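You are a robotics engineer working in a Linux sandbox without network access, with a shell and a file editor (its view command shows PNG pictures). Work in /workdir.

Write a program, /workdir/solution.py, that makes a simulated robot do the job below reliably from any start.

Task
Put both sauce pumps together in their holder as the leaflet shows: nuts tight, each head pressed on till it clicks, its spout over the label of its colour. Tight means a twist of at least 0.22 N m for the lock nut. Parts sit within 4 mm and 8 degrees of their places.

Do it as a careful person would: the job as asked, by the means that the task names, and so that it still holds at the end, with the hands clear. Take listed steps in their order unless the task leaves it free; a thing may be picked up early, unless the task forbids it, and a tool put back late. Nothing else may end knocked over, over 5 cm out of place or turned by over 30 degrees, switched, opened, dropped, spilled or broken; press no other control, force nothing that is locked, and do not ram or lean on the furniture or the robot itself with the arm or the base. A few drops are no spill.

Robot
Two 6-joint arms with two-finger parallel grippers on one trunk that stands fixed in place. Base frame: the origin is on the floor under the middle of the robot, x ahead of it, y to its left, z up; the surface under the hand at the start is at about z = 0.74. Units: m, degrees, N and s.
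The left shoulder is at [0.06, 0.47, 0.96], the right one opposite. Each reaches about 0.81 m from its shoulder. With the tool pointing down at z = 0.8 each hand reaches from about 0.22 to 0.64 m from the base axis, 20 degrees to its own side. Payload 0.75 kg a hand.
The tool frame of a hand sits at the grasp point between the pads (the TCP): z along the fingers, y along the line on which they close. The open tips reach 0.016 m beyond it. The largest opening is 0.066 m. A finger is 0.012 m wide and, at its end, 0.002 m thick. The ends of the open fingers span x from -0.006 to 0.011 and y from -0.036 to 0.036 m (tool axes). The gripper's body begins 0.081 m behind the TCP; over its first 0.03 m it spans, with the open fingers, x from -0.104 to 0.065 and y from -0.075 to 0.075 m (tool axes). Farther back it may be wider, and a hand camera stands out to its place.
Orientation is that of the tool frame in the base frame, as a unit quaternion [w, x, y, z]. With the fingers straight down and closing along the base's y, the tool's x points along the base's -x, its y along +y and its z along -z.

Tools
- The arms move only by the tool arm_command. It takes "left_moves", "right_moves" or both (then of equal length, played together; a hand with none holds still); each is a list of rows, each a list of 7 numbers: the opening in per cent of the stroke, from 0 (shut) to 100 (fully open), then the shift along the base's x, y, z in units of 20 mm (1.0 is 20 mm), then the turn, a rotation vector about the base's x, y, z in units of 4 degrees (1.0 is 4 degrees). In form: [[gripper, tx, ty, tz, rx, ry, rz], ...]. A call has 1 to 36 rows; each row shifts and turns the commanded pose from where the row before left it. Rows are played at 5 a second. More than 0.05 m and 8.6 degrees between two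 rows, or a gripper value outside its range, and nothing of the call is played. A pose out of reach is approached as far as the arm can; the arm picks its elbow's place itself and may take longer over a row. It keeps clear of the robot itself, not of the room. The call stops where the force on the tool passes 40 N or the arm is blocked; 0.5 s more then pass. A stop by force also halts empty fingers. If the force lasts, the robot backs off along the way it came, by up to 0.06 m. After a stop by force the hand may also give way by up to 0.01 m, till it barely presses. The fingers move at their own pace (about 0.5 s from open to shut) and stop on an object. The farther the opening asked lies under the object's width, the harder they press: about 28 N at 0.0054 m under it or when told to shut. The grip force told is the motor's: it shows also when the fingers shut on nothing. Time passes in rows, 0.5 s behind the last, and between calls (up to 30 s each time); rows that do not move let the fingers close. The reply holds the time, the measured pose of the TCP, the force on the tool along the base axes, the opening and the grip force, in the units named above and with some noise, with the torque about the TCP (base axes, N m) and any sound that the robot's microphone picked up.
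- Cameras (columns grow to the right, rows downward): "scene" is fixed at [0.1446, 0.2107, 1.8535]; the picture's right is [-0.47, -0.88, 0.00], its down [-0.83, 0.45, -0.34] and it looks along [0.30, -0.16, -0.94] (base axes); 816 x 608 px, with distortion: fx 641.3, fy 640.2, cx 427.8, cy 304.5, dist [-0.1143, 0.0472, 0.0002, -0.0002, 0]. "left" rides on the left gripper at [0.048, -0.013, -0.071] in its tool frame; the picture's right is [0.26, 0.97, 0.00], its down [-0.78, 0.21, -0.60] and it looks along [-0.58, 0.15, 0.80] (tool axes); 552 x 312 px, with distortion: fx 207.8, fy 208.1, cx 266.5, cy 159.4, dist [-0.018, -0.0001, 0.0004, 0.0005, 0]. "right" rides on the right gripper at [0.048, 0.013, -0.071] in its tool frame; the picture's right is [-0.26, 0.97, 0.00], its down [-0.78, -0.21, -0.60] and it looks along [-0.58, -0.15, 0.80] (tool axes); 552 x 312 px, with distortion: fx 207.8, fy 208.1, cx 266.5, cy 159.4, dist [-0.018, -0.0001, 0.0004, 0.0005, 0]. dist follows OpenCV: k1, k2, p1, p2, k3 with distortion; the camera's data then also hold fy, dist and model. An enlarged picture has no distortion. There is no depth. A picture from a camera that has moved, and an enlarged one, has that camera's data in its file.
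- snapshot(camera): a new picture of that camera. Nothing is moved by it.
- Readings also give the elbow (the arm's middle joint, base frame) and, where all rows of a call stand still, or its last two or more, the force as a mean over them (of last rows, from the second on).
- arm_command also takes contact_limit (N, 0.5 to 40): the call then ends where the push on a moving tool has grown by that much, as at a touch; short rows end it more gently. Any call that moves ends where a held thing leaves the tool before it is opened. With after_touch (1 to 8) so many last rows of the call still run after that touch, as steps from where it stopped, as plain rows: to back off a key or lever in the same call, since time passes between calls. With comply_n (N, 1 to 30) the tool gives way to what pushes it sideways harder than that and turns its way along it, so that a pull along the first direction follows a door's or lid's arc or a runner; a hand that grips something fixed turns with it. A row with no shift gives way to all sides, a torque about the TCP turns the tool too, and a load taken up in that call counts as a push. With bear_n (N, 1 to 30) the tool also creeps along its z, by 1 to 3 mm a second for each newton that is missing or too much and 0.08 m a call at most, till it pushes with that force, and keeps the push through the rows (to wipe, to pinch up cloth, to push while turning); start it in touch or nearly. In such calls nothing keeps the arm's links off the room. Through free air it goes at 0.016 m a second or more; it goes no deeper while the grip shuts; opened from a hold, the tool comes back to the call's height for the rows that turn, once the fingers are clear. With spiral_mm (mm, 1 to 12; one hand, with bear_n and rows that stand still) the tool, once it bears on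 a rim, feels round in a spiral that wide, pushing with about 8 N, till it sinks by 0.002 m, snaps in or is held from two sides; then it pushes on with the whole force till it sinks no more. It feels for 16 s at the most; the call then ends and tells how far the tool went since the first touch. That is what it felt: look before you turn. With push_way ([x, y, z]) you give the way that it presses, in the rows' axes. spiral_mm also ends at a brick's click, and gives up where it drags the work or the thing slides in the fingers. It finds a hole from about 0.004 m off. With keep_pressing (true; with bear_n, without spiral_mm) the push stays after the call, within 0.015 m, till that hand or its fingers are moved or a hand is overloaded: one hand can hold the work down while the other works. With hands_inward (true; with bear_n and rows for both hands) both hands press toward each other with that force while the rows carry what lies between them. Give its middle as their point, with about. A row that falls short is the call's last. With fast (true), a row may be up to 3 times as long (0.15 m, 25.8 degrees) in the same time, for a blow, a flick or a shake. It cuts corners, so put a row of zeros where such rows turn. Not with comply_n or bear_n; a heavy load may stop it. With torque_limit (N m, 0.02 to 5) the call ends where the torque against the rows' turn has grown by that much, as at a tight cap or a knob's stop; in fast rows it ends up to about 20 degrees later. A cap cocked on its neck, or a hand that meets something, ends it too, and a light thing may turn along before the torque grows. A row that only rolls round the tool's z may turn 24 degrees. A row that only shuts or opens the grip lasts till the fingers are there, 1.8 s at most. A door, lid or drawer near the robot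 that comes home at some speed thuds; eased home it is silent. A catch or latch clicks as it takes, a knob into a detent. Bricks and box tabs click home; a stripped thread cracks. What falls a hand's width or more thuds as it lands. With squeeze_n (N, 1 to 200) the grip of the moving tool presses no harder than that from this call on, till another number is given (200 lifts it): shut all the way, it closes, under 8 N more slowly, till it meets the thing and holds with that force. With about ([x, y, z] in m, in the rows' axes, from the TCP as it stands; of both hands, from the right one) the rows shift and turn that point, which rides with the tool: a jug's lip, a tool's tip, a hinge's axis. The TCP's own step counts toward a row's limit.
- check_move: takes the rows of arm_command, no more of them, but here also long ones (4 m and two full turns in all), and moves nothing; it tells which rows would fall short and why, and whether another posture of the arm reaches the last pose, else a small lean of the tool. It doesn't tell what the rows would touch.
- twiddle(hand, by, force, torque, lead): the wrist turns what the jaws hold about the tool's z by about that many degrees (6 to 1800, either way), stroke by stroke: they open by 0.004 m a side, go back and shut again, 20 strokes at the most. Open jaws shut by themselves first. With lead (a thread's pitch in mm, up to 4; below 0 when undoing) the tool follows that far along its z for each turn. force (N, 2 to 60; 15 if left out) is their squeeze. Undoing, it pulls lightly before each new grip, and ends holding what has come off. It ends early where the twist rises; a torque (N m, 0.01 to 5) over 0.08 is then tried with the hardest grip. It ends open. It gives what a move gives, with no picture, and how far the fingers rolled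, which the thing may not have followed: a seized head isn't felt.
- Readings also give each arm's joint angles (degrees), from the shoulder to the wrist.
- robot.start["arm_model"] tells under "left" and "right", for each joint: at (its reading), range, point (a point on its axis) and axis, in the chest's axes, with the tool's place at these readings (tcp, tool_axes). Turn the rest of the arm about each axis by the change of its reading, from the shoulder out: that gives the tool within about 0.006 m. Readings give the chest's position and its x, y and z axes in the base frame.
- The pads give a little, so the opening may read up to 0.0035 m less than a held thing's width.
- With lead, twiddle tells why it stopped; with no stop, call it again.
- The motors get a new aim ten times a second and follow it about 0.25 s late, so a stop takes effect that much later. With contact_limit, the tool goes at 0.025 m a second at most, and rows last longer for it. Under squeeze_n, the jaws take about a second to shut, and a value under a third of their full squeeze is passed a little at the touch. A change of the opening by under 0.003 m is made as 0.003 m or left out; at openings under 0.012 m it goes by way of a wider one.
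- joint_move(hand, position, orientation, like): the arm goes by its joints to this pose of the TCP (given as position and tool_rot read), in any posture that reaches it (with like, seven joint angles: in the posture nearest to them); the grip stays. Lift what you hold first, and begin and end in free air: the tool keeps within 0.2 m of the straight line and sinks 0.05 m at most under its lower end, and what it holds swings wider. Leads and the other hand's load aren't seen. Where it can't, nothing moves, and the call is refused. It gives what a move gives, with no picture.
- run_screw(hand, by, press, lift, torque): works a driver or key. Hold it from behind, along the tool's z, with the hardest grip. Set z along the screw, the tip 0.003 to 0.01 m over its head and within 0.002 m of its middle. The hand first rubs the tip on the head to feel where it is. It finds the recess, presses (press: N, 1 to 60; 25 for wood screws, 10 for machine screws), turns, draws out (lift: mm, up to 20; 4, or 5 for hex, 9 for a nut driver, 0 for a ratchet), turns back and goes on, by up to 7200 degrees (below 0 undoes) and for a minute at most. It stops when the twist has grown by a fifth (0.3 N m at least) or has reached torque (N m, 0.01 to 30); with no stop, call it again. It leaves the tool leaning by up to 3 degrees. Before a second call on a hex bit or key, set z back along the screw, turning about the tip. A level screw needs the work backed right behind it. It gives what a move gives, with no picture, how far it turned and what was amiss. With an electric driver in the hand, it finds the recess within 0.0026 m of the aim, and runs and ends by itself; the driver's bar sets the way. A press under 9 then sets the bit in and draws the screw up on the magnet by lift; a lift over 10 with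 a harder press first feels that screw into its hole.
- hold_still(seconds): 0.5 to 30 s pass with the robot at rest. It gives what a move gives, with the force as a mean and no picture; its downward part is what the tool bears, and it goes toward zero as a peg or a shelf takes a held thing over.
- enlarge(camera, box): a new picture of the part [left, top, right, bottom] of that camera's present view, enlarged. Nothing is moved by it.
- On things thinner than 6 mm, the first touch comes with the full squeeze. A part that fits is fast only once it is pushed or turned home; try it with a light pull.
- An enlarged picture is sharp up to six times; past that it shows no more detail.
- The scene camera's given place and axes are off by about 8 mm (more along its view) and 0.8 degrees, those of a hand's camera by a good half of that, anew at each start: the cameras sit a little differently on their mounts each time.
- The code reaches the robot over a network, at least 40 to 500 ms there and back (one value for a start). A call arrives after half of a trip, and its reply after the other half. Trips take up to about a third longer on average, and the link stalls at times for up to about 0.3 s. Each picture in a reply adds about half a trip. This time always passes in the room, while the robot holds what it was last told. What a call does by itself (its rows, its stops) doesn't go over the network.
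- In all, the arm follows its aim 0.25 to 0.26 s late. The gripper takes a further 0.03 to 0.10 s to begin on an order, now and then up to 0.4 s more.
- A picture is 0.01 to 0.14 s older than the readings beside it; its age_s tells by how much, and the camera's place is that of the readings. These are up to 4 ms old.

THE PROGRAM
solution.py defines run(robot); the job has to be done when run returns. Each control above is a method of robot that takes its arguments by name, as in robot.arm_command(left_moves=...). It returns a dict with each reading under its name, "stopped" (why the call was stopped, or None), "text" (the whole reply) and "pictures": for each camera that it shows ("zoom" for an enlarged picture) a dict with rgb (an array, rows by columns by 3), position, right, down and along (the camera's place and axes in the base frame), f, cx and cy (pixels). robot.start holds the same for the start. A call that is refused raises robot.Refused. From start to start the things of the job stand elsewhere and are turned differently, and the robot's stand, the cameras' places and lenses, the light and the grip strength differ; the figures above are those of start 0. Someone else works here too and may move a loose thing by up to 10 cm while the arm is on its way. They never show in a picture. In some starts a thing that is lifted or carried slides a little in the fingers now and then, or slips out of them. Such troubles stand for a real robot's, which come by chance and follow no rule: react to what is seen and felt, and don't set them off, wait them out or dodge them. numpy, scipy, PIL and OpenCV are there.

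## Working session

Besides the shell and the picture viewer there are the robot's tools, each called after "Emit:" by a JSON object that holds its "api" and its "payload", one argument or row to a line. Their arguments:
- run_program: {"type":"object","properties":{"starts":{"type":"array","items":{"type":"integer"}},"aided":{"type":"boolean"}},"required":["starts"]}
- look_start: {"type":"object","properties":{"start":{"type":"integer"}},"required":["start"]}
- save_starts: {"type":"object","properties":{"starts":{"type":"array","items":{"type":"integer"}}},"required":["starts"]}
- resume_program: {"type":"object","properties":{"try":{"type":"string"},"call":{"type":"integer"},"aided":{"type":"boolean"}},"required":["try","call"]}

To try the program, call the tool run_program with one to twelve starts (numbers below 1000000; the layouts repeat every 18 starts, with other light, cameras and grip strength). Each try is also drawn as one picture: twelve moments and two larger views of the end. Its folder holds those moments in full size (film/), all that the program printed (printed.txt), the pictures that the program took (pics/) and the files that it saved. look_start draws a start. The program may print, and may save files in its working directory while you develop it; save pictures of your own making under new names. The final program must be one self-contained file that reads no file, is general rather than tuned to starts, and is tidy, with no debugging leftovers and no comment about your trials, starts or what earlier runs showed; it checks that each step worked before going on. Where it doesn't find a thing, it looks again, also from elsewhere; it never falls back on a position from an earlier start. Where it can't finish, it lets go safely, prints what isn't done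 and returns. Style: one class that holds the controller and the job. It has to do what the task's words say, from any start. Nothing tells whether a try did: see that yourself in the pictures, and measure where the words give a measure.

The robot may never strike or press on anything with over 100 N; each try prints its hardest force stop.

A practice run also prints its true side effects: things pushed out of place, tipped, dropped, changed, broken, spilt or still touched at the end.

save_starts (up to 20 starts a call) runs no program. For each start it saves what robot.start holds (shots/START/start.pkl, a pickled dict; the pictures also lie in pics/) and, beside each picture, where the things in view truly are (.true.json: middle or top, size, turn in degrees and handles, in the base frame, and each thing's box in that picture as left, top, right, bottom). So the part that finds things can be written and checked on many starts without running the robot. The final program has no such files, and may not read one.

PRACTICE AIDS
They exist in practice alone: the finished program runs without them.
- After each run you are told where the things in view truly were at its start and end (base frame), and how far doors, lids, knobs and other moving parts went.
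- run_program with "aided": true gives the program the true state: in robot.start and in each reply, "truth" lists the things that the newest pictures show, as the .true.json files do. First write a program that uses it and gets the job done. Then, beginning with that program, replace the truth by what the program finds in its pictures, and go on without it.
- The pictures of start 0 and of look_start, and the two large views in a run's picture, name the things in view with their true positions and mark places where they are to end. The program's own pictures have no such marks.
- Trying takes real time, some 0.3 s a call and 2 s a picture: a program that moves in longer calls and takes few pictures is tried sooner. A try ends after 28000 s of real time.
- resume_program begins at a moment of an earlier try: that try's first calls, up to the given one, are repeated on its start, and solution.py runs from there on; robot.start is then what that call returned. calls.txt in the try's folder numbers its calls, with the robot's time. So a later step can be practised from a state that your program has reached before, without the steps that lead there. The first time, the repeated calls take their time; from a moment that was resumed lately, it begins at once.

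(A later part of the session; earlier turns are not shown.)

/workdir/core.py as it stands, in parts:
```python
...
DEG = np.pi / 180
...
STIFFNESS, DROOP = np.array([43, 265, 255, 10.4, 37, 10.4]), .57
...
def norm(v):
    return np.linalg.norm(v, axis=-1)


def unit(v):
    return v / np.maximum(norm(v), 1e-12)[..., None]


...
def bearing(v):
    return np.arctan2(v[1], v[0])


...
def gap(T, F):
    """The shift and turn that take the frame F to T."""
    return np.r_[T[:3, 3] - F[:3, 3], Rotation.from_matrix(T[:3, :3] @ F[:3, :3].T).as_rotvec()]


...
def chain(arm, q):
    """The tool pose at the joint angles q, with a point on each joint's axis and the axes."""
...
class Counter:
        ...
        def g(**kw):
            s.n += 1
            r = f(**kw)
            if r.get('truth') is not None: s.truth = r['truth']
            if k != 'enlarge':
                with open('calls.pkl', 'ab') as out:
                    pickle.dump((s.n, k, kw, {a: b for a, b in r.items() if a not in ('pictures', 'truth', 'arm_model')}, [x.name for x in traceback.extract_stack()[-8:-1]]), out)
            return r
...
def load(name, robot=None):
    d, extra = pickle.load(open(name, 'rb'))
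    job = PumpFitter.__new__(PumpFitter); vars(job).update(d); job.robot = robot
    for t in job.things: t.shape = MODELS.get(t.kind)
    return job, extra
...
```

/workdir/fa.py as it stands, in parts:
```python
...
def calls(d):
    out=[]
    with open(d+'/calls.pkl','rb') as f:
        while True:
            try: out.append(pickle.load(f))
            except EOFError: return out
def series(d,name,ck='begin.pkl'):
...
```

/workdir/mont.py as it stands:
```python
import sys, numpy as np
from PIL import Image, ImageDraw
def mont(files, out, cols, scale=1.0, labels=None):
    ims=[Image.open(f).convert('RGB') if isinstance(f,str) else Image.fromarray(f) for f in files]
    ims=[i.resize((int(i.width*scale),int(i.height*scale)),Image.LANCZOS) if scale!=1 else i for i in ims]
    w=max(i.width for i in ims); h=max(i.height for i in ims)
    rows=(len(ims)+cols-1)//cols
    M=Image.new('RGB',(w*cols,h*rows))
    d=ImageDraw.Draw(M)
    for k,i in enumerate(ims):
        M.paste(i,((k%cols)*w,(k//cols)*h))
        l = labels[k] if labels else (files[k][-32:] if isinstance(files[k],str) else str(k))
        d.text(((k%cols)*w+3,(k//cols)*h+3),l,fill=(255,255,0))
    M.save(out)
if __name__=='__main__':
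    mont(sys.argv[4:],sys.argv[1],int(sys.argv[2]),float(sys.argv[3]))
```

```bash
cd /workdir; grep "mark end" runs/032_start*/log.txt; sed -n '620,640p' runs/032_start215/log.txt | cut -c1-200; echo; sed -n '39,54p' runs/032_start213/log.txt | cut -c1-200; echo; sed -n '276,352p' runs/032_start213/log.txt | cut -c1-200
```

```text
runs/032_start199/log.txt:== mark end call 819 t 1936 07:26:56 cpu 80 rss 266
runs/032_start209/log.txt:== mark end call 875 t 1963 07:19:49 cpu 92 rss 266
runs/032_start210/log.txt:== mark end call 797 t 1812 07:21:40 cpu 77 rss 267
runs/032_start213/log.txt:== mark end call 431 t 928 06:35:30 cpu 46 rss 270
runs/032_start215/log.txt:== mark end call 851 t 1906 07:25:24 cpu 80 rss 267
push back [57.85 76.48 -0.  ]
  touch right [-6.63 70.41 -0.19] [432.89 -34.44 797.73] -264.62123586530737 54.999999999999986 11.574354763779374 5.954118704687463
   look 744 r holder 0.86 n264 s1.6 [-0.4  0.6 -0.1  0.1 -0.   0.1] T[-5 -0 -1 y1 t0 z0.740]
   shove 1.8 [-2.73 11.91  6.13  0.95  0.25 -0.17] [-1.3, -4.8, 1.4] [ 0.96  0.61 -0.61 -0.38 -0.2   0.4 ]
   shove 2.6 [ 7.84 12.82  6.81  0.89 -0.03 -1.47] [-2.2, -10.1, 2.0] [ 2.49  0.83 -0.85 -0.31 -0.25  0.74]
   shove 3.4 [ 9.42 13.09  6.59  0.8   0.06 -1.9 ] [-2.4, -11.5, 2.1] [ 2.92  0.73 -0.67  0.01  0.1   0.32]
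   shove 4.2 [ 9.63 13.2   6.51  0.83  0.16 -1.95] [0.5, -10.7, 1.9] [ 3.38  0.66 -0.64  0.3   0.12  0.24]
   shove 5.0 [ 9.72 13.19  6.5   0.78  0.36 -2.12] [-0.1, -12.9, 1.1] [ 3.82  0.66 -0.68  0.63  0.22 -0.04]
   shove 5.8 [11.26 13.6   7.52  1.22  0.12 -2.36] [-0.5, -14.8, 1.7] [ 4.32  0.62 -0.7   0.21  0.34  0.6 ]
   shove 6.6 [12.   13.52  7.82  1.39  0.16 -2.57] [2.2, -14.7, 1.6] [ 4.83  0.61 -0.79  0.2   0.41  0.78]
   shove 7.4 [12.   13.61  7.72  1.38  0.19 -2.61] [1.3, -14.3, 0.2] [ 5.25  0.57 -0.79  0.49  0.51  0.73]
   shove 8.2 [11.78 13.61  7.73  1.32  0.95 -2.99] [-2.0, -19.5, 1.3] [ 5.7   0.55 -0.79  0.92  0.48 -0.21]
   shove 9.0 [12.52 13.97  8.24  1.58  0.55 -2.9 ] [1.1, -20.3, 1.3] [ 6.16  0.5  -0.78  0.85  0.55  0.47]
   shove 9.8 [13.73 14.03  8.86  1.88  0.58 -3.22] [2.5, -20.2, 1.5] [ 6.69  0.48 -0.87  0.61  0.62  0.76]
   shove 10.6 [13.37 14.35  9.36  2.07  0.98 -3.33] [1.2, -22.1, 1.7] [ 7.14  0.44 -0.87  0.74  0.46  0.51]
   shove 11.4 [13.38 14.44  9.26  2.03  1.22 -3.52] [1.6, -22.4, 1.2] [ 7.58  0.45 -0.96  1.03  0.56  0.25]
STOP 759 stopped in row 3 (right hand): the arm was blocked (hand on something outside); the commanded pose is now the measured one [] 0.066 0.0
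   shove 12.2 [14.06 13.92  9.16  2.01  1.18 -3.6 ] [-0.9, -1.1, 0.5] [0. 0. 0. 0. 0. 0.]
   look 763 r holder 0.80 n100 s0.9 [-2.6  2.9 -0.  -0.   0.   1.1] T[-3 -2 -1 y-1 t0 z0.740]
   look 766 l holder 0.84 n174 s2.4 [ 1.9 -0.5 -0.  -0.  -0.  -0.7] T[-5 -2 -1 y0 t0 z0.740]
pushed -0.0014552906639662012 [-58.74 -73.45   0.39  -0.08  -0.02  -0.24] T[-5 -2 -1 y0 t0 z0.740]

drag [-80. -16.   0.] left [ 0.   27.83 90.83] least 0.012 6.3583788881681205
   look 42 l holder 0.94 n143 s2.3 [-0.  0. -0.  0. -0.  0.] T[-5 -7 -0 y-1 t0 z0.740]
   shove 2.7 [-0.74 -0.09  0.6  -0.03 -0.55 -0.03] [12.2, -5.2, 3.8] [ 2.2  -0.89  0.45 -0.24  0.39  0.19]
   shove 3.5 [-0.83 -0.18  0.71 -0.04 -0.61 -0.05] [15.5, -5.1, 1.7] [ 2.72 -0.91  0.51  0.15  0.34  0.18]
   shove 4.3 [-1.64 -0.17  0.45 -0.   -0.59  0.18] [15.2, -1.8, 2.3] [ 3.09 -0.95  0.58  0.35 -0.03  0.06]
   shove 5.1 [-1.73 -0.18  0.44  0.   -0.59  0.17] [17.2, -3.4, 1.1] [ 3.63 -0.97  0.66  0.62 -0.09  0.16]
   shove 5.8 [-2.76 -0.09  0.22  0.02 -0.32  0.12] [15.1, -0.1, 2.8] [ 4.11 -0.87  0.6   0.52 -0.11  0.53]
   shove 6.6 [-2.85 -0.09  0.32  0.04 -0.28  0.12] [19.3, -2.2, 1.5] [ 4.67 -0.89  0.72  0.69 -0.15  0.76]
   shove 7.3 [-3.81 -0.21  0.41  0.01 -0.23 -0.05] [17.7, -0.2, 5.3] [ 5.11 -0.75  0.54  1.05 -0.12  0.74]
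   shove 8.0 [-4.72 -0.22  0.4  -0.05 -0.01  0.05] [18.7, 0.7, 3.9] [ 5.63 -0.71  0.63  0.9  -0.17  1.07]
   shove 8.7 [-6.32 -0.54  0.1   0.01  0.15  0.19] [19.4, 3.8, 2.3] [ 6.   -0.74  0.74  0.81 -0.44  1.29]
STOP 62 stopped in row 6 (left hand): the arm was blocked; the commanded pose is now the measured one [] 0.0269 0.066
   shove 9.5 [-6.63  0.27  0.51  0.01  0.31  0.32] [1.9, -2.0, -3.5] [0. 0. 0. 0. 0. 0.]
   look 66 l holder 0.96 n157 s0.3 [1.1 0.3 0.  0.  0.  0.3] T[-5 -7 -0 y-1 t0 z0.740]
   look 69 r holder 0.93 n273 s1.4 [ 0.1  0.9  0.  -0.  -0.  -0. ] T[-5 -7 -0 y-1 t0 z0.740]
dragged [-6.63  0.27  0.  ] [-5.5   1.49  0.04] [-5.53  1.54 -0.   -0.   -0.01  0.27]

  hold cost 103.3 tilt 40
      coils [-0.8  -0.7  -0.79 -0.81 -0.77 -0.76 -0.86 -0.82 -0.78 -0.77 -0.85 -0.85 -0.81 -0.82 -0.87 -0.83]
   look 325 r spring 0.82 n152 s1.3 [ 0.8 -0.1  0.1  0.  -0.  -0. ] T[-10 -6 0 y-90 t0 z0.745]
      colour 0.52
   look 327 r spring 0.83 n185 s1.3 [ 0.2 -0.   0.   0.   0.   0. ] T[-10 -6 0 y-90 t0 z0.745]
      colour 0.33
  shut 0.0235 8.0 [ 0.21  0.31 -0.17  0.11 -0.14 -0.35]
   look 332 r spring 0.75 n96 s1.1 [ 0.8  0.4  0.9  0.2 -0.5 -0. ] T[-9 -5 -1 y-92 t0 z0.782]
   look 335 r spring 0.89 n96 s0.6 [-0.  -0.  -0.4  0.1  0.1 -0. ] T[-3 -5 -1 y-49 t1 z0.909]
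   look 335 r barrel 0.77 n78 s1.4 [-0.4 -1.2  0.   0.1 -0.1  0. ] T[-2 -5 -0 y-78 t0 z0.768]
   look 336 l barrel 0.82 n86 s1.0 [ 0.1  0.5  0.   0.   0.1 -0. ] T[-2 -5 -0 y-78 t0 z0.768]
      moved spring (0.83, 2.3)
   look 336 l spring 0.86 n96 s0.8 [-0.4 -1.6  0.8  0.2  0.  -0. ] T[-3 -4 -1 y-49 t1 z0.909]
  off [ -1.05  -2.44 -12.34  -0.86   0.57  -0.04] change [ 0.21  0.57 -0.38 -0.27 -0.1   0.02]
   look 345 l barrel 0.78 n86 s0.3 [ 0. -0. -0. -0. -0. -0.] T[-3 -5 -0 y-79 t0 z0.768]
      moved spring (0.73, 3.0)
   look 345 l spring 0.86 n28 s2.7 [ 4.8  3.1 -6.1  1.7 -3.4  0. ] T[-5 -4 5 y-50 t13 z0.880]
  enter 5 [ -0.28  -5.32 -17.8    1.61  -2.48 -39.95] [3.8, 5.4, -0.3]
TROUBLE the spring caught on the barrel
      moved spring (0.71, 2.2)
   look 348 r spring 0.83 n96 s2.7 [ 2.3  7.9  7.4  3.8  0.9 -0. ] T[-6 -8 -2 y-50 t15 z0.910]
   look 348 r barrel 0.74 n84 s1.0 [-0.1 -0.3 -0.1 -0.   0.1 -0. ] T[-3 -5 -0 y-79 t0 z0.768]
   look 349 l barrel 0.82 n86 s1.6 [-0.3 -0.2  0.1  0.   0.   0. ] T[-2 -5 -0 y-79 t0 z0.768]
      moved spring (0.66, 1.1)
   look 349 l spring 0.88 n95 s2.7 [ 0.8  0.2 -0.2  9.1 -5.7 -0.5] T[-4 -4 -1 y-50 t15 z0.910]
  off [-34.09 -52.26 -17.59   0.21   0.13  -0.  ] change [ -3.32  -8.97  -7.33 -12.88   4.9    0.27]
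   look 357 r spring 0.75 n96 s0.7 [ 0.2  1.3 -0.1  0.  -0.1  0. ] T[-4 -4 -1 y-50 t3 z0.880]
   look 357 r barrel 0.63 n37 s2.2 [ 0.3 -0.7 -0.  -0.1 -0.1 -0. ] T[-3 -4 -0 y-79 t0 z0.768]
   look 358 l barrel 0.77 n85 s0.8 [-0.   0.1  0.   0.   0.  -0. ] T[-3 -4 -0 y-79 t0 z0.768]
      moved spring (0.83, 2.4)
   look 358 l spring 0.87 n91 s1.1 [ 0.7 -0.7  0.5  0.2 -3.6 -0. ] T[-2 -5 -2 y-50 t3 z0.880]
  off [-43.88 -65.53 -23.4   -0.57  -0.29   2.04] change [-0.73 -0.98 -0.46 -0.22  3.77 -0.05]
   look 367 l barrel 0.78 n86 s0.6 [-0.  0.  0.  0.  0.  0.] T[-3 -4 -0 y-79 t0 z0.768]
   look 367 l spring none  T[-4 -4 -2 y-48 t0 z0.876]
  enter 5 [-50.59 -79.17 -15.91  -1.2   -0.8  -37.71] [2.1, 2.7, -1.9]
TROUBLE the spring caught on the barrel
   look 371 r spring 0.75 n96 s1.2 [-0.4  1.4  0.   0.4  0.9  0. ] T[-3 -4 -2 y-50 t2 z0.916]
   look 371 r barrel 0.60 n47 s2.1 [ 0.2  0.  -0.2 -0.1  0.1 -0. ] T[-3 -5 0 y-79 t0 z0.768]
   look 372 l barrel 0.87 n86 s0.8 [-0.4 -0.1  0.  -0.   0.   0. ] T[-3 -5 0 y-79 t0 z0.768]
   look 372 l spring none  T[-3 -4 -3 y-50 t2 z0.916]
  off [-38.99 -58.88 -22.1   -0.5   -0.24   1.48] change [ 0.52 -1.19 -0.08 -0.47 -0.93 -0.01]
   look 381 l barrel 0.86 n86 s0.9 [-0.2  0.   0.  -0.   0.   0. ] T[-2 -5 0 y-79 t0 z0.768]
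   look 381 l spring none  T[-3 -5 -2 y-49 t1 z0.887]
  enter 5 [-44.63 -68.36  -4.66  -0.05  -0.57 -38.37] [-1.0, -1.6, -0.9]
TROUBLE the spring caught on the barrel
   look 385 r spring 0.76 n96 s0.9 [-0.2 -0.3 -0.4 -0.1  0.8  0. ] T[-4 -4 -2 y-50 t1 z0.919]
   look 385 r barrel 0.67 n63 s1.0 [-0.2 -0.5  0.  -0.   0.1  0. ] T[-2 -5 0 y-79 t0 z0.768]
   look 386 l barrel 0.86 n85 s0.5 [-0.2  0.   0.   0.  -0.   0. ] T[-2 -5 0 y-79 t0 z0.768]
      moved spring (0.83, 1.9)
   look 386 l spring 0.90 n74 s0.9 [ 0.8 -0.5 -0.4  2.2 -2.   0. ] T[-4 -2 -1 y-50 t1 z0.919]
  off [-42.28 -67.05 -28.63  -0.89  -0.05   1.45] change [-0.72  0.17  0.78 -2.02  1.2   0.06]
   look 395 l barrel 0.84 n85 s0.5 [ 0. -0.  0.  0. -0. -0.] T[-2 -5 0 y-79 t0 z0.768]
   look 395 l spring 0.93 n40 s0.5 [ 0.7 -0.2  0.1  0.2  0.1 -0. ] T[-5 -3 -1 y-49 t2 z0.885]
  enter 5 [-48.73 -78.06  -7.07  -0.64  -0.08 -38.36] [4.9, 6.3, 0.9]
TROUBLE the spring caught on the barrel
   look 399 r spring 0.77 n96 s1.0 [-0.8  0.9  0.6 -0.5  0.1  0. ] T[-4 -3 -2 y-50 t0 z0.920]
   look 399 r barrel 0.66 n36 s0.8 [ 0.4 -0.4  0.1 -0.   0.  -0. ] T[-2 -4 -0 y-79 t0 z0.768]
   look 400 l barrel 0.85 n86 s1.3 [-0.3  0.3  0.1  0.   0.1  0. ] T[-2 -5 -0 y-79 t0 z0.768]
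   look 400 l spring none  T[-4 -4 -2 y-50 t0 z0.920]
  off [-41.82 -62.85 -24.25  -0.09   0.14  -0.15] change [ 1.2  -1.12 -0.58  0.6  -0.05  0.01]
   look 409 l barrel 0.80 n86 s0.9 [-0.1  0.1  0.   0.1  0.   0. ] T[-2 -5 -0 y-79 t0 z0.768]
   look 409 l spring 0.88 n36 s1.1 [ 0.9  0.1  0.5 -0.2 -0.5  0. ] T[-3 -4 -2 y-50 t1 z0.888]
  enter 5 [-44.32 -68.81  -4.25  -0.14  -0.56 -40.12] [1.1, 1.6, 0.6]
TROUBLE the spring caught on the barrel
   look 412 r spring 0.73 n96 s0.4 [-0.  -0.1 -0.2 -0.1 -0.   0. ] T[-4 -3 -2 y-50 t1 z0.912]
   look 412 r barrel 0.66 n37 s1.7 [ 0.8  0.2 -0.1 -0.1 -0.  -0.1] T[-3 -5 0 y-79 t0 z0.768]
   look 413 l barrel 0.83 n86 s1.2 [-0.5 -0.3  0.1  0.1  0.   0. ] T[-2 -5 -0 y-79 t0 z0.768]
   look 413 l spring none  T[-4 -4 -2 y-50 t1 z0.912]
  off [-41.99 -64.01 -26.44  -0.38   0.33  -0.1 ] change [ 0.21 -0.14  0.49  0.21  0.07 -0.01]
   look 422 l barrel 0.79 n86 s1.0 [-0.1  0.1  0.   0.1  0.   0. ] T[-2 -5 -0 y-79 t0 z0.768]
   look 422 l spring 0.89 n36 s1.1 [ 0.   0.6  0.1  0.4 -0.3 -0. ] T[-3 -4 -2 y-51 t1 z0.891]
  enter 5 [-44.61 -69.24  -1.38   0.44  -0.25 -40.16] [-2.1, -2.5, -2.8]
TROUBLE the spring caught on the barrel
== mark end call 431 t 928 06:35:30 cpu 46 rss 270
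```

```bash
cd /workdir; sed -n '596,705p' runs/032_start209/log.txt | cut -c1-220
```

```text
   look 704 l nut 0.95 n54 s0.4 [-0.1  0.1 -0.1 -0.   0.   0. ] T[-4 -121 0 y-88 t0 z0.874]
   look 704 l plunger none  T[1 -1 0 y83 t0 z0.856]
   look 704 l red head 0.80 n70 s1.4 [ 1.  -0.8 -0.2 -0.3 -1.   0.7] 
  pressed True True [ 1.53 11.08]
   look 709 l holder 0.93 n177 s1.6 [-1.   0.3  0.   0.   0.1  0.7] T[3 -0 -1 y-1 t0 z0.740]
   look 710 l nut 0.94 n58 s0.7 [ 0.3  0.2 -0.2 -0.1 -0.1 -0. ] T[-4 -122 0 y-88 t0 z0.874]
   look 710 l red head 0.89 n101 s1.6 [ 0.2 -0.3 -2.1  2.   1.8 -0.2] 
  spout error -80.1 
  turn head right 40.0 88.25098569100047 28.250985691000484
   look 713 r cover 0.94 n14 s1.6 [-0.2  0.2  0.  -0.   0.1 -2.3] T[3 -2 -0 y-1 t0 z0.853]
   look 713 r red head 0.88 n98 s1.0 [-0.7  0.4 -0.9 -0.1 -0.1 -1.6] 
   look 721 r nut none  T[-3 -122 0 y-88 t0 z0.874]
   look 721 r red head 0.88 n89 s1.3 [ 1.3  0.  -0.8 -1.1 -1.  -1.4] 
  spout error -17.2 
  turn head right 40.0 48.23084706025851 31.063079544758434
   look 723 r cover none  T[2 -2 -0 y-3 t0 z0.853]
   look 723 r red head 0.90 n97 s0.5 [ 0.1  0.3 -0.3 -0.5 -0.4 -0.6] 
   look 731 r nut none  T[-4 -122 0 y-88 t0 z0.874]
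   look 731 r red head 0.89 n72 s1.0 [ 1.   0.4 -1.  -0.2 -0.2 -0. ] 
  spout error -0.4 
== mark head_red call 731 t 1672 07:11:31 cpu 76 rss 266
  hold cost 1.8 tilt 30
      moved yellow head (0.73, 3.4)
   look 733 r yellow head 0.86 n120 s4.2 [ 1.6 -1.6 -0.2  0.6  0.6  0. ] 
      colour 0.94
   look 735 r yellow head 0.83 n118 s2.0 [-0.1  0.4  0.1  0.2  0.1 -0. ] 
      colour 0.94
  shut 0.0362 33.3 [-0.49  0.3  -0.62  0.08 -0.12 -0.27]
   look 740 r yellow head 0.84 n88 s0.8 [-0.2  0.1  0.6  0.5  0.2  0.3] 
STOP 742 stopped in row 9 (right hand): the held thing left the tool; the commanded pose is now the measured one ['heard: thud'] 0.0659 0.0
TROUBLE the yellow head slipped out of the fingers
yellow head [0.85 0.77 0.89 0.76 0.82] colour 0.97 score 0.83 [ 453.25 -410.08  738.14] False
yellow head [0.86 0.77 0.91 0.79 0.85] colour 0.97 score 0.85 [ 451.09 -407.27  740.08] False
yellow head [0.85 0.76 0.87 0.78 0.84] colour 0.97 score 0.83 [ 455.42 -413.31  735.91] False
yellow head [0.   0.   0.48 0.61] colour 0.53 score 0.27 [ 434.43 -399.73  745.09] True
  hold cost 1.5 tilt 30
   look 764 r yellow head 0.55 n122 s3.7  
      colour 0.94
TROUBLE the yellow head is not where it was
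yellow head [0.83 0.77 0.86 0.89 0.88] colour 0.97 score 0.87 [ 453.08 -410.11  736.32] False
yellow head [0.85 0.77 0.88 0.9  0.74 0.87] colour 0.96 score 0.87 [ 451.6  -408.36  737.48] False
yellow head [0.81 0.75 0.87 0.9  0.87] colour 0.97 score 0.86 [ 454.9  -412.6   735.34] False
yellow head [0.81 0.77 0.87 0.89 0.75 0.87] colour 0.96 score 0.86 [ 453.55 -408.7   736.63] False
yellow head [0.85 0.77 0.87 0.9  0.88] colour 0.97 score 0.87 [ 451.09 -409.72  737.16] False
  hold cost 2.0 tilt 30
   look 785 r yellow head 0.58 n124 s3.9  
      colour 0.94
TROUBLE the yellow head is not where it was
yellow head [0.87 0.85 0.72 0.9  0.87] colour 0.97 score 0.87 [ 452.44 -409.82  736.72] False
yellow head [0.87 0.86 0.73 0.9  0.76 0.86] colour 0.96 score 0.87 [ 451.02 -408.11  738.05] False
yellow head [0.87 0.83 0.72 0.89 0.87] colour 0.97 score 0.87 [ 454.22 -412.13  736.33] False
yellow head [0.88 0.85 0.72 0.9  0.87] colour 0.97 score 0.88 [ 450.35 -409.31  737.96] False
yellow head [0.86 0.72 0.84 0.9  0.87] colour 0.97 score 0.87 [ 451.4  -410.91  737.52] False
  hold cost 1.8 tilt 30
   look 806 r yellow head 0.65 n123 s4.0 [ 3.7 -2.7 -4.1 -0.   0.   0.2] 
      colour 0.94
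   look 808 r yellow head 0.65 n111 s1.5 [ 0.4 -0.2 -0.5 -0.   0.   0.1] 
      colour 0.94
STOP 810 stopped in row 10 (right hand): the force on the tool passed its limit at 42 N (the readings are from after the stop); the commanded pose is now the measured one [] 0.0659 0.056
STOP 813 stopped in row 11 (right hand): the force on the tool passed its limit at 42 N (the readings are from after the stop); the commanded pose is now the measured one [] 0.0659 0.056
STOP 815 stopped in row 12 (right hand): the force on the tool passed its limit at 40 N (the readings are from after the stop); the commanded pose is now the measured one [] 0.0659 0.056
  shut 0.0362 33.0 [ 5.8   1.55 11.1   0.41 -1.7  -0.45]
      moved yellow head (0.64, 3.3)
   look 819 r yellow head 0.65 n89 s1.6 [ 3.4  3.  -0.2  0.3 -0.1 -3.1] 
      moved yellow head (0.67, 0.7)
   look 822 r yellow head 0.72 n86 s0.7 [-0.3  0.2 -0.1  0.2  0.9 -1.9] 
   look 822 r nut 1.00 n13 s0.2 [-0.4  0.1 -0.   0.  -0.  -0.1] T[2 -2 0 y-88 t0 z0.874]
   look 822 r plunger 0.93 n26 s0.7 [-0.4 -0.3  0.2  0.2 -0.2 -0. ] T[3 -2 0 y-24 t0 z0.856]
   look 823 l nut 0.83 n53 s1.6 [ 0.2 -0.8 -0.1 -0.1 -0.1  0. ] T[2 -1 0 y-88 t0 z0.874]
   look 823 l plunger 0.89 n26 s1.0 [ 0.   0.  -0.5 -0.2  0.1 -0. ] T[3 -1 1 y-24 t0 z0.856]
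   look 823 l yellow head 0.69 n91 s2.0 [ 0.3 -0.4  0.6  0.2 -0.6 -0.7] 
  off [0.5  0.15 0.29 0.15 0.09 0.09] change [-0.24 -1.1  -0.47 -0.38 -0.38  2.54]
   look 828 l nut 0.82 n54 s1.1 [ 0.2 -0.2 -0.1 -0.  -0.   0. ] T[2 -1 0 y-88 t0 z0.874]
   look 828 l plunger 0.99 n14 s0.6 [-0.   0.1 -0.   0.  -0.  -0. ] T[2 -1 1 y-24 t0 z0.856]
   look 828 l yellow head 0.62 n94 s1.4 [-0.3 -0.8 -0.7  0.4  0.2  0.1] 
  enter 8 [  0.43  -0.2   -8.47   0.71  -0.54 110.28] [3.3, 3.1, 0.1]
   press 4 [-0.8, -0.1, 2.5] [0.15, -0.05, -0.04] [ 0.94 -2.99 -8.86 -0.13  0.05 -0.11] [ 0.22  0.22 -0.32 -0.04 -0.03  0.16] 0.0362
   press 8 [-1.2, -1.0, 3.9] [0.1, -0.06, 0.01] [-0.34 -2.99 -8.85 -0.53  0.12 -0.03] [ 0.3   0.41 -0.49  0.18 -0.44  0.12] 0.0362
   press 12 [-0.6, -1.1, 10.3] [0.02, 0.1, 0.01] [-0.46 -2.79 -9.04 -0.77  0.14 -0.16] [ 0.3   0.52 -0.44  0.67 -1.11 -0.21] 0.0362
   press 15 [1.2, 0.1, 14.6] [-0.12, 0.1, 0.01] [ 0.57 -0.87 -9.34 -0.48  0.16 -0.2 ] [ 0.31  0.36 -0.06  0.99 -1.68 -0.53] 0.0362
   press 18 [0.4, 0.0, 20.2] [0.02, -0.06, -0.04] [ 0.65 -0.97 -9.52 -0.33 -0.02 -0.19] [ 0.33  0.32  0.09  1.32 -1.96 -0.79] 0.0364
   press 21 [2.5, 1.1, 22.5] [0.01, -0.08, -0.04] [ 0.74 -1.15 -9.82 -0.39 -0.28  0.1 ] [ 0.33  0.32  0.14  1.69 -2.12 -0.79] 0.0364
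   press 24 [2.3, 1.8, 27.3] [0.03, -0.16, -0.02] [  0.02  -1.21 -10.54  -0.31  -0.03   0.21] [ 0.38  0.36  0.15  1.77 -2.36 -0.59] 0.0364
   press 26.5 [2.8, 1.7, 30.0] [-0.2, -0.03, 0.05] [  0.04  -1.51 -10.55  -0.24   0.05   0.26] [ 0.49  0.43  0.09  1.69 -2.59 -0.23] 0.0364
   press 29 [1.6, 0.5, 25.2] [0.05, -0.16, -0.02] [ -0.65  -3.01 -13.35  -0.51   0.52  -0.12] [ 0.63  0.56  0.09  1.67 -3.28 -0.28] 0.0364
   press 31 [0.6, -0.9, 28.1] [-0.08, -0.02, -0.01] [ -0.08  -2.2  -14.25  -0.32   0.53  -0.38] [ 0.75  0.59  0.18  1.66 -3.86 -0.58] 0.0364
   press 33 [1.3, -1.7, 31.9] [-0.05, -0.18, -0.03] [  0.01  -1.45 -15.96  -0.05   0.27  -0.17] [ 0.87  0.68  0.09  1.53 -4.02 -0.59] 0.0362
   press 35 [0.5, -2.4, 34.5] [0.07, -0.09, -0.06] [  0.09  -1.   -17.64   0.08   0.12  -0.3 ] [ 0.92  0.79 -0.1   1.52 -3.94 -0.8 ] 0.0362
   look 842 l nut 0.79 n54 s1.0 [-0.3 -0.3 -0.2 -0.1 -0.1 -0. ] T[1 -1 0 y-88 t0 z0.874]
   look 842 l plunger none  T[1 -1 1 y-22 t0 z0.856]
   look 842 l yellow head 0.64 n69 s3.8 [-0.  -0.8  7.3  2.6  1.1  0.7] 
  pressed False True [1.59 9.99]
HEARD 843 None ['heard: thud'] 0.0659 0.0562
   look 847 r holder 0.96 n176 s0.8 [-0.4  0.2  0.  -0.   0.1  0.3] T[4 -0 -0 y-1 t0 z0.740]
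   look 848 r nut 0.97 n58 s0.3 [ 0.1 -0.4 -0.   0.  -0.   0. ] T[1 -1 0 y-88 t0 z0.874]
   look 848 r yellow head 0.48 n122 s1.4  
TROUBLE the yellow head could not be seen
   look 855 l holder 0.90 n209 s1.3 [ 0.1  0.1 -0.1 -0.  -0.1  0. ] T[4 -0 -0 y-1 t0 z0.740]
   look 858 r holder 0.95 n177 s0.7 [-0.2  0.1  0.  -0.   0.   0. ] T[4 -0 -0 y-1 t0 z0.740]
   look 859 r nut 0.97 n58 s0.4 [-0.  -0.3 -0.1 -0.1 -0.1  0. ] T[1 -1 1 y-88 t0 z0.874]
   look 859 r yellow head 0.46 n123 s1.1  
TROUBLE the yellow head could not be seen
   look 866 r holder 0.92 n214 s1.1 [-0.   0.4  0.   0.  -0.  -0.1] T[4 -1 -0 y-1 t0 z0.740]
   look 868 r holder 0.95 n177 s0.7 [-0.1  0.  -0.   0.   0.   0. ] T[4 -1 -0 y-1 t0 z0.740]
   look 869 r nut 0.95 n58 s0.3 [-0.1 -0.3 -0.1 -0.  -0.  -0. ] T[2 -1 1 y-88 t0 z0.874]
   look 869 r yellow head 0.50 n122 s2.0  
TROUBLE the yellow head could not be seen
== mark end call 875 t 1963 07:19:49 cpu 92 rss 266
```

```bash
cd /workdir; cat m.sh; ./m.sh 032_start209 3 .75 740 764 785 808 819 823; python3 - <<'EOF'
import fa
for c in fa.calls('runs/032_start209'):
    if 738<=c[0]<=744: print(c[0], c[4][-5:-1], len(list(c[2].values())[0]), c[3]['t'], c[3]['right_position'], c[3]['right_grip_width'], c[3]['stopped'])
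EOF
```

```text
#!/bin/bash
# m.sh run cols scale n n n...
r=$(ls -d /workdir/runs/$1* | head -1); c=$2; s=$3; shift 3
f=""; for n in "$@"; do f="$f $r/o/$(printf %03d $n).jpg"; done
python3 /workdir/mont.py /workdir/v/a.png $c $s $f
738 ['assemble', 'fit_part', 'pick', 'set_grip'] 1 1687.6 [0.3687, -0.421, 0.7685] 0.0362 None
739 ['lift_clear', 'rise', 'glide', 'follow'] 7 1689.7 [0.37, -0.4214, 0.8036] 0.0362 None
741 ['watch', 'travel', 'glide', 'follow'] 14 1693.6 [0.3698, -0.4215, 0.8038] 0.0362 None
742 ['bring', 'travel', 'glide', 'follow'] 36 1696.2 [0.3704, -0.425, 1.0121] 0.0 stopped in row 9 (right hand): the held thing left the tool; the commanded pose is now the measured one
743 ['assemble', 'fit_part', 'back_off', 'set_grip'] 3 1697.6 [0.3703, -0.4251, 1.0123] 0.02 None
744 ['back_off', 'rise', 'glide', 'follow'] 7 1699.7 [0.3709, -0.4251, 1.0521] 0.02 None
```

View /workdir/v/a.png

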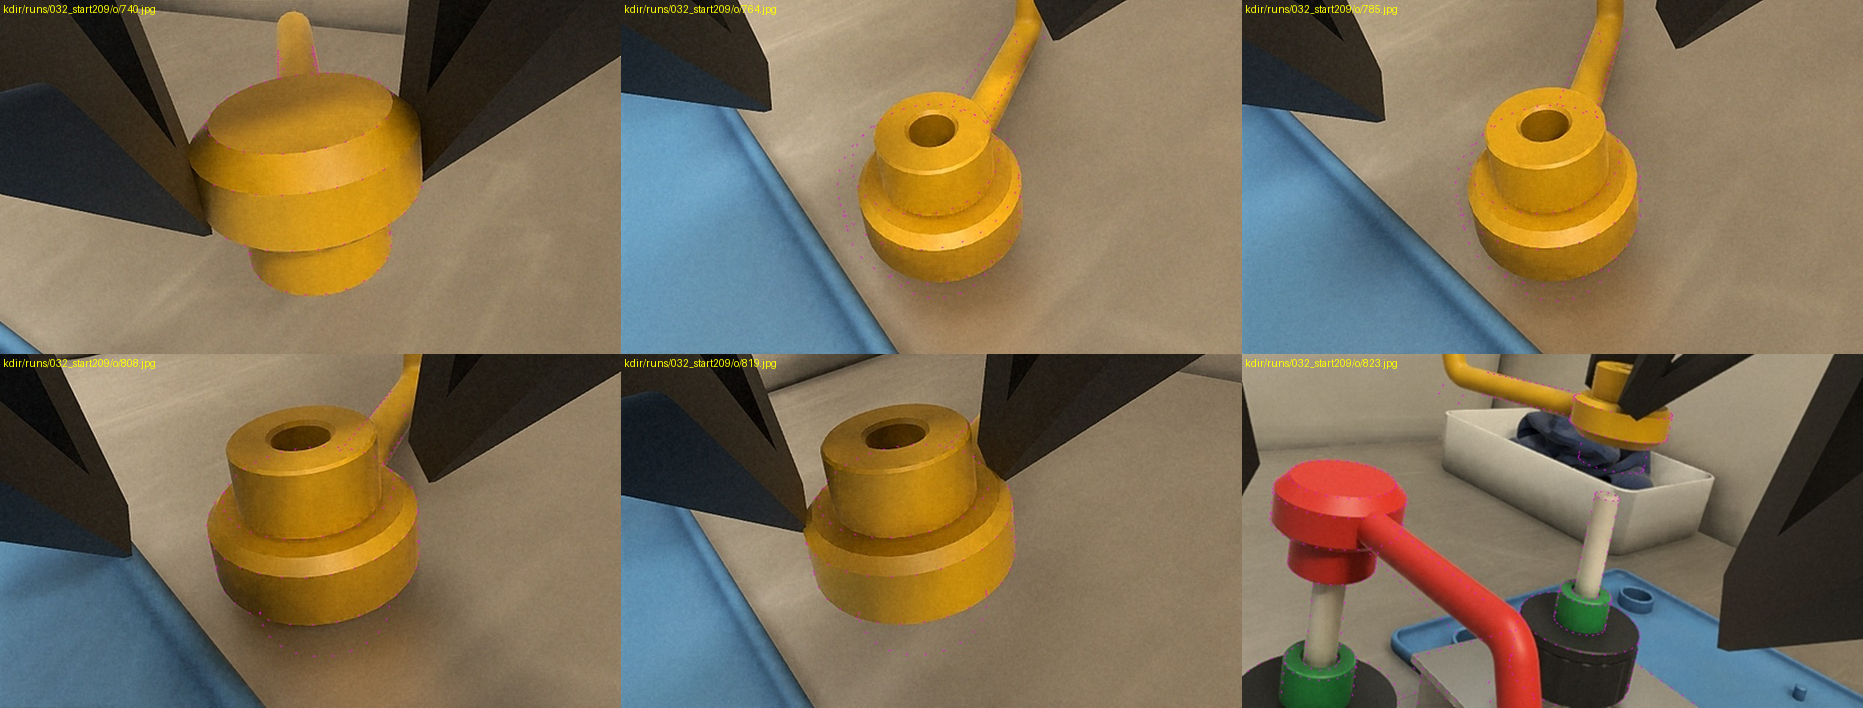

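```bash
cd /workdir; cat > t1.py <<'EOF'
import fa, core, glob
from core import *
core.log_reply=lambda *a:None
for d in sorted(glob.glob('runs/031_*')+glob.glob('runs/032_*')):
    for name in ('left','right'):
        R=fa.series(d,name,'end.pkl')
        top=None
        for a,b in zip(R,R[1:]):
            if not b.mine or 'shove' not in b.fn: continue
            arm=getattr(load(d+'/end.pkl')[0],name) if top is None else arm
            Tc=chain(arm,b.path[-1])[0]; g=gap(Tc,b.T)
            row=(norm(g[:3])*1000, norm(g[3:])/DEG, (b.path[-1]-b.q)/DEG, norm(gap(b.T,a.T)[:3])*1000, b.n)
            if b.stop:
                k=int(b.stop.split('row ')[1].split()[0]); g=gap(chain(arm,b.path[k])[0],a.T); g0=gap(chain(arm,b.path[0])[0],a.T)
                print(d[5:],name,'BLOCK row',k,'of',len(b.path)-1,'lag %.0f mm %.1f deg (before %.0f)'%(norm(g[:3])*1000,norm(g[3:])/DEG,norm(g0[:3])*1000),(b.path[k]-a.q)/DEG,'moved %.1f'%row[3])
            elif top is None or row[0]>top[0]: top=row
        if top: print(d[5:],name,'   max ok %.0f mm %.1f deg'%top[:2],top[2],'moved %.1f'%top[3],top[4])
EOF
python3 t1.py; grep -c "left the tool" runs/029_*/log.txt runs/032_*/log.txt
```

```text
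031_start181 left    max ok 69 mm 4.7 deg [ 7.08 -0.1  -0.02  1.65  0.13  2.54] moved 5.7 63
031_start183 left    max ok 47 mm 2.7 deg [ 6.05 -0.27 -0.06 -2.   -0.18  5.38] moved 5.8 57
031_start184 left    max ok 61 mm 4.8 deg [ 6.58 -0.25 -0.94  1.66  0.36  1.22] moved 6.0 58
031_start191 left BLOCK row 5 of 6 lag 85 mm 5.2 deg (before 78) [ 8.05  0.64 -0.22  3.06  0.64  2.88] moved 3.1
031_start191 left    max ok 78 mm 5.0 deg [ 7.23  0.97 -0.93  3.09  0.48  2.09] moved 5.8 63
031_start191 right    max ok 63 mm 5.5 deg [ 5.87 -1.55  0.18 -0.79  0.84  1.54] moved 6.3 91
031_start192 left    max ok 52 mm 3.8 deg [ 6.25 -0.87  0.35 -0.9  -0.08  3.46] moved 2.7 56
031_start192 right    max ok 70 mm 5.2 deg [-6.63  5.55 -8.85  1.05 -0.75 -3.13] moved 2.0 92
031_start195 right BLOCK row 5 of 6 lag 79 mm 7.3 deg (before 73) [-7.8   1.07 -2.98  0.58  1.28 -2.26] moved 2.3
031_start195 right BLOCK row 5 of 6 lag 80 mm 6.9 deg (before 74) [-7.89  1.05 -2.13  0.51  0.63 -2.28] moved 3.0
031_start195 right    max ok 74 mm 6.9 deg [-7.17  0.37 -0.66 -0.5   0.64 -0.53] moved 6.7 113
031_start197 right    max ok 60 mm 5.6 deg [-5.62  0.05 -2.03 -1.54  0.58  0.24] moved 0.3 116
032_start199 left    max ok 65 mm 4.3 deg [ 6.77 -0.18 -0.25  1.3   0.39  2.64] moved 6.7 62
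032_start209 right    max ok 67 mm 6.2 deg [ 6.38 -1.69  0.87 -0.07 -0.05  0.28] moved 6.2 63
032_start210 left    max ok 61 mm 4.9 deg [ 6.85 -0.73  0.28 -0.73 -0.42  2.54] moved 5.2 59
032_start210 right    max ok 56 mm 5.3 deg [-5.08  0.01 -3.56 -0.29  0.99 -0.98] moved 0.7 771
032_start213 left BLOCK row 6 of 6 lag 77 mm 5.8 deg (before 71) [ 7.75  0.74 -0.2   3.37  0.08  0.51] moved 1.0
032_start213 left BLOCK row 4 of 6 lag 80 mm 6.7 deg (before 74) [ 7.91  0.08  1.4   2.53 -1.17  1.54] moved 0.6
032_start213 left BLOCK row 5 of 6 lag 80 mm 6.7 deg (before 74) [ 8.09  0.09  1.26  2.17 -1.09  1.9 ] moved 1.7
032_start213 left    max ok 74 mm 6.3 deg [ 7.37  0.08  1.36  2.21 -1.08  1.49] moved 0.5 92
032_start215 right BLOCK row 3 of 6 lag 85 mm 7.2 deg (before 81) [ 8.49 -0.06 -1.34  2.8  -0.6  -1.12] moved 0.9
032_start215 right BLOCK row 4 of 6 lag 81 mm 7.5 deg (before 76) [ 7.78 -0.1  -0.69  1.46  0.87  0.17] moved 0.9
032_start215 right BLOCK row 6 of 6 lag 79 mm 7.1 deg (before 74) [ 7.55 -0.04 -0.65  1.69  0.76  0.27] moved 0.4
032_start215 right BLOCK row 6 of 6 lag 78 mm 7.2 deg (before 73) [ 7.46 -0.13 -0.46  1.52  0.75 -0.19] moved 1.1
032_start215 right    max ok 81 mm 7.0 deg [ 8.11 -0.05 -1.3   2.54 -0.66 -1.14] moved 0.1 758
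runs/029_start180/log.txt:0
runs/029_start181/log.txt:0
runs/029_start182/log.txt:0
runs/029_start184/log.txt:0
runs/029_start186/log.txt:0
runs/029_start187/log.txt:0
runs/029_start189/log.txt:0
runs/029_start190/log.txt:0
runs/029_start191/log.txt:0
runs/029_start192/log.txt:0
runs/029_start195/log.txt:0
runs/029_start196/log.txt:0
runs/032_start199/log.txt:0
runs/032_start209/log.txt:1
runs/032_start210/log.txt:0
runs/032_start213/log.txt:0
runs/032_start215/log.txt:0
```

```bash
cd /workdir; cat > t1.py <<'EOF'
import fa, core, glob
from core import *
from itertools import groupby
core.log_reply=lambda *a:None
for d in sorted(glob.glob('runs/031_*')+glob.glob('runs/032_*')):
    for name in ('left','right'):
        R=[r for r in fa.series(d,name,'end.pkl') if r.mine]
        for k,g in groupby(R,lambda r:('shove' in r.fn)*(1+('push_holder_back' in r.fn))):
            g=list(g)[:-1]
            if not k: continue
            g=[r for r in g if not r.stop]
            F=[]
            for a,b in zip(g,g[1:]):
                tau=(b.qc-b.q-DROOP*-b.load/STIFFNESS*1)*STIFFNESS
                f=np.linalg.lstsq(b.J[:3].T/np.array([1,5,5,1,1,1])[:,None],tau/np.array([1,5,5,1,1,1]),rcond=None)[0]
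                F.append((norm(gap(b.T,a.T)[:2]),*f,tau[0]))
            F=np.array(F); mv=gap(g[-1].T,g[len(g)//2].T)[:3]*[1,1,0]
            lever=g[-1].J[:3,0]@unit(mv)
            print(d[5:],name,'drag' if k==1 else 'push','moved %.0f'%(norm(gap(g[-1].T,g[0].T)[:2])*1000),'dir %.0f'%(bearing(mv)/DEG),'lever %.2f'%lever,'F %.1f'%(np.median(F[-3:,4])/lever),'lsq',np.median(F[-3:,1:4],0))
EOF
python3 t1.py
```

```text
031_start181 left drag moved 116 dir -172 lever 0.44 F 10.7 lsq [-11.77   0.67  -3.08]
031_start181 left push moved 114 dir -2 lever -0.40 F 6.7 lsq [ 11.25  -5.37 -10.87]
031_start183 left drag moved 30 dir -174 lever 0.43 F 10.2 lsq [-5.33 -8.84 -7.87]
031_start184 left drag moved 49 dir -165 lever 0.48 F 9.9 lsq [-11.95   1.79   2.29]
031_start184 left push moved 41 dir -7 lever -0.36 F 6.4 lsq [ 10.72  -6.18 -10.67]
031_start191 left drag moved 15 dir -172 lever 0.47 F 11.3 lsq [-11.81  -0.53  -3.54]
031_start191 left push moved 123 dir 18 lever -0.53 F 7.9 lsq [ 8.14  1.77 -7.33]
031_start191 right drag moved 104 dir -170 lever 0.41 F 11.2 lsq [-4.91  6.93 -4.71]
031_start192 left drag moved 83 dir -168 lever 0.45 F 10.2 lsq [-6.38 -7.85 -5.92]
031_start192 right push moved 95 dir 3 lever -0.45 F 9.2 lsq [ 27.7   32.91 -40.18]
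031_start195 right drag moved 69 dir -166 lever 0.38 F 10.3 lsq [-5.38  3.71 -2.79]
031_start195 right push moved 18 dir 19 lever -0.36 F 14.8 lsq [12.28  2.13 -9.95]
031_start195 right push moved 30 dir 14 lever -0.39 F 13.6 lsq [ 13.68   4.07 -13.95]
031_start197 right drag moved 89 dir -132 lever 0.09 F 9.4 lsq [-4.63 -4.53  0.33]
031_start197 right push moved 73 dir 19 lever -0.37 F 10.5 lsq [12.54  7.3  -9.49]
031_start197 right push moved 12 dir 18 lever -0.36 F 11.4 lsq [ 9.83  2.03 -6.4 ]
032_start199 left drag moved 121 dir -173 lever 0.44 F 10.3 lsq [-11.17   0.72  -2.24]
032_start199 left push moved 110 dir -18 lever -0.29 F 10.2 lsq [ 15.54  -9.8  -13.62]
032_start209 right drag moved 116 dir -172 lever 0.42 F 11.5 lsq [-4.15  8.48 -5.55]
032_start210 left drag moved 70 dir -165 lever 0.44 F 11.6 lsq [ -2.73 -11.41  -9.27]
032_start210 right push moved 69 dir 20 lever -0.37 F 8.3 lsq [ 7.7   2.21 -3.25]
032_start213 left drag moved 6 dir -173 lever 0.44 F 11.4 lsq [-13.32   1.5   -3.01]
032_start213 left drag moved 5 dir -176 lever 0.43 F 12.1 lsq [-12.33  -0.2   -4.98]
032_start213 left drag moved 11 dir -173 lever 0.44 F 12.1 lsq [-12.86   0.    -4.06]
032_start215 right drag moved 90 dir -131 lever 0.08 F 10.0 lsq [-4.37 -4.2   0.4 ]
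032_start215 right push moved 16 dir 37 lever -0.13 F -44.2 lsq [  3.34  19.34 -11.46]
032_start215 right push moved 17 dir 24 lever -0.26 F -19.9 lsq [-1.55 12.03 -6.88]
032_start215 right push moved 15 dir 9 lever -0.38 F -13.1 lsq [-1.22 11.87 -7.92]
032_start215 right push moved 16 dir 19 lever -0.30 F -16.3 lsq [-1.67 11.08 -6.77]
```

```bash
cd /workdir; ls runs/032_start215/film | head -20; ./m.sh 032_start215 3 .75 744 763 766
```

```text
00_0s.png
01_52s.png
02_123s.png
03_176s.png
04_290s.png
05_456s.png
06_699s.png
07_910s.png
08_1123s.png
09_1314s.png
10_1623s.png
11_1906s.png
```

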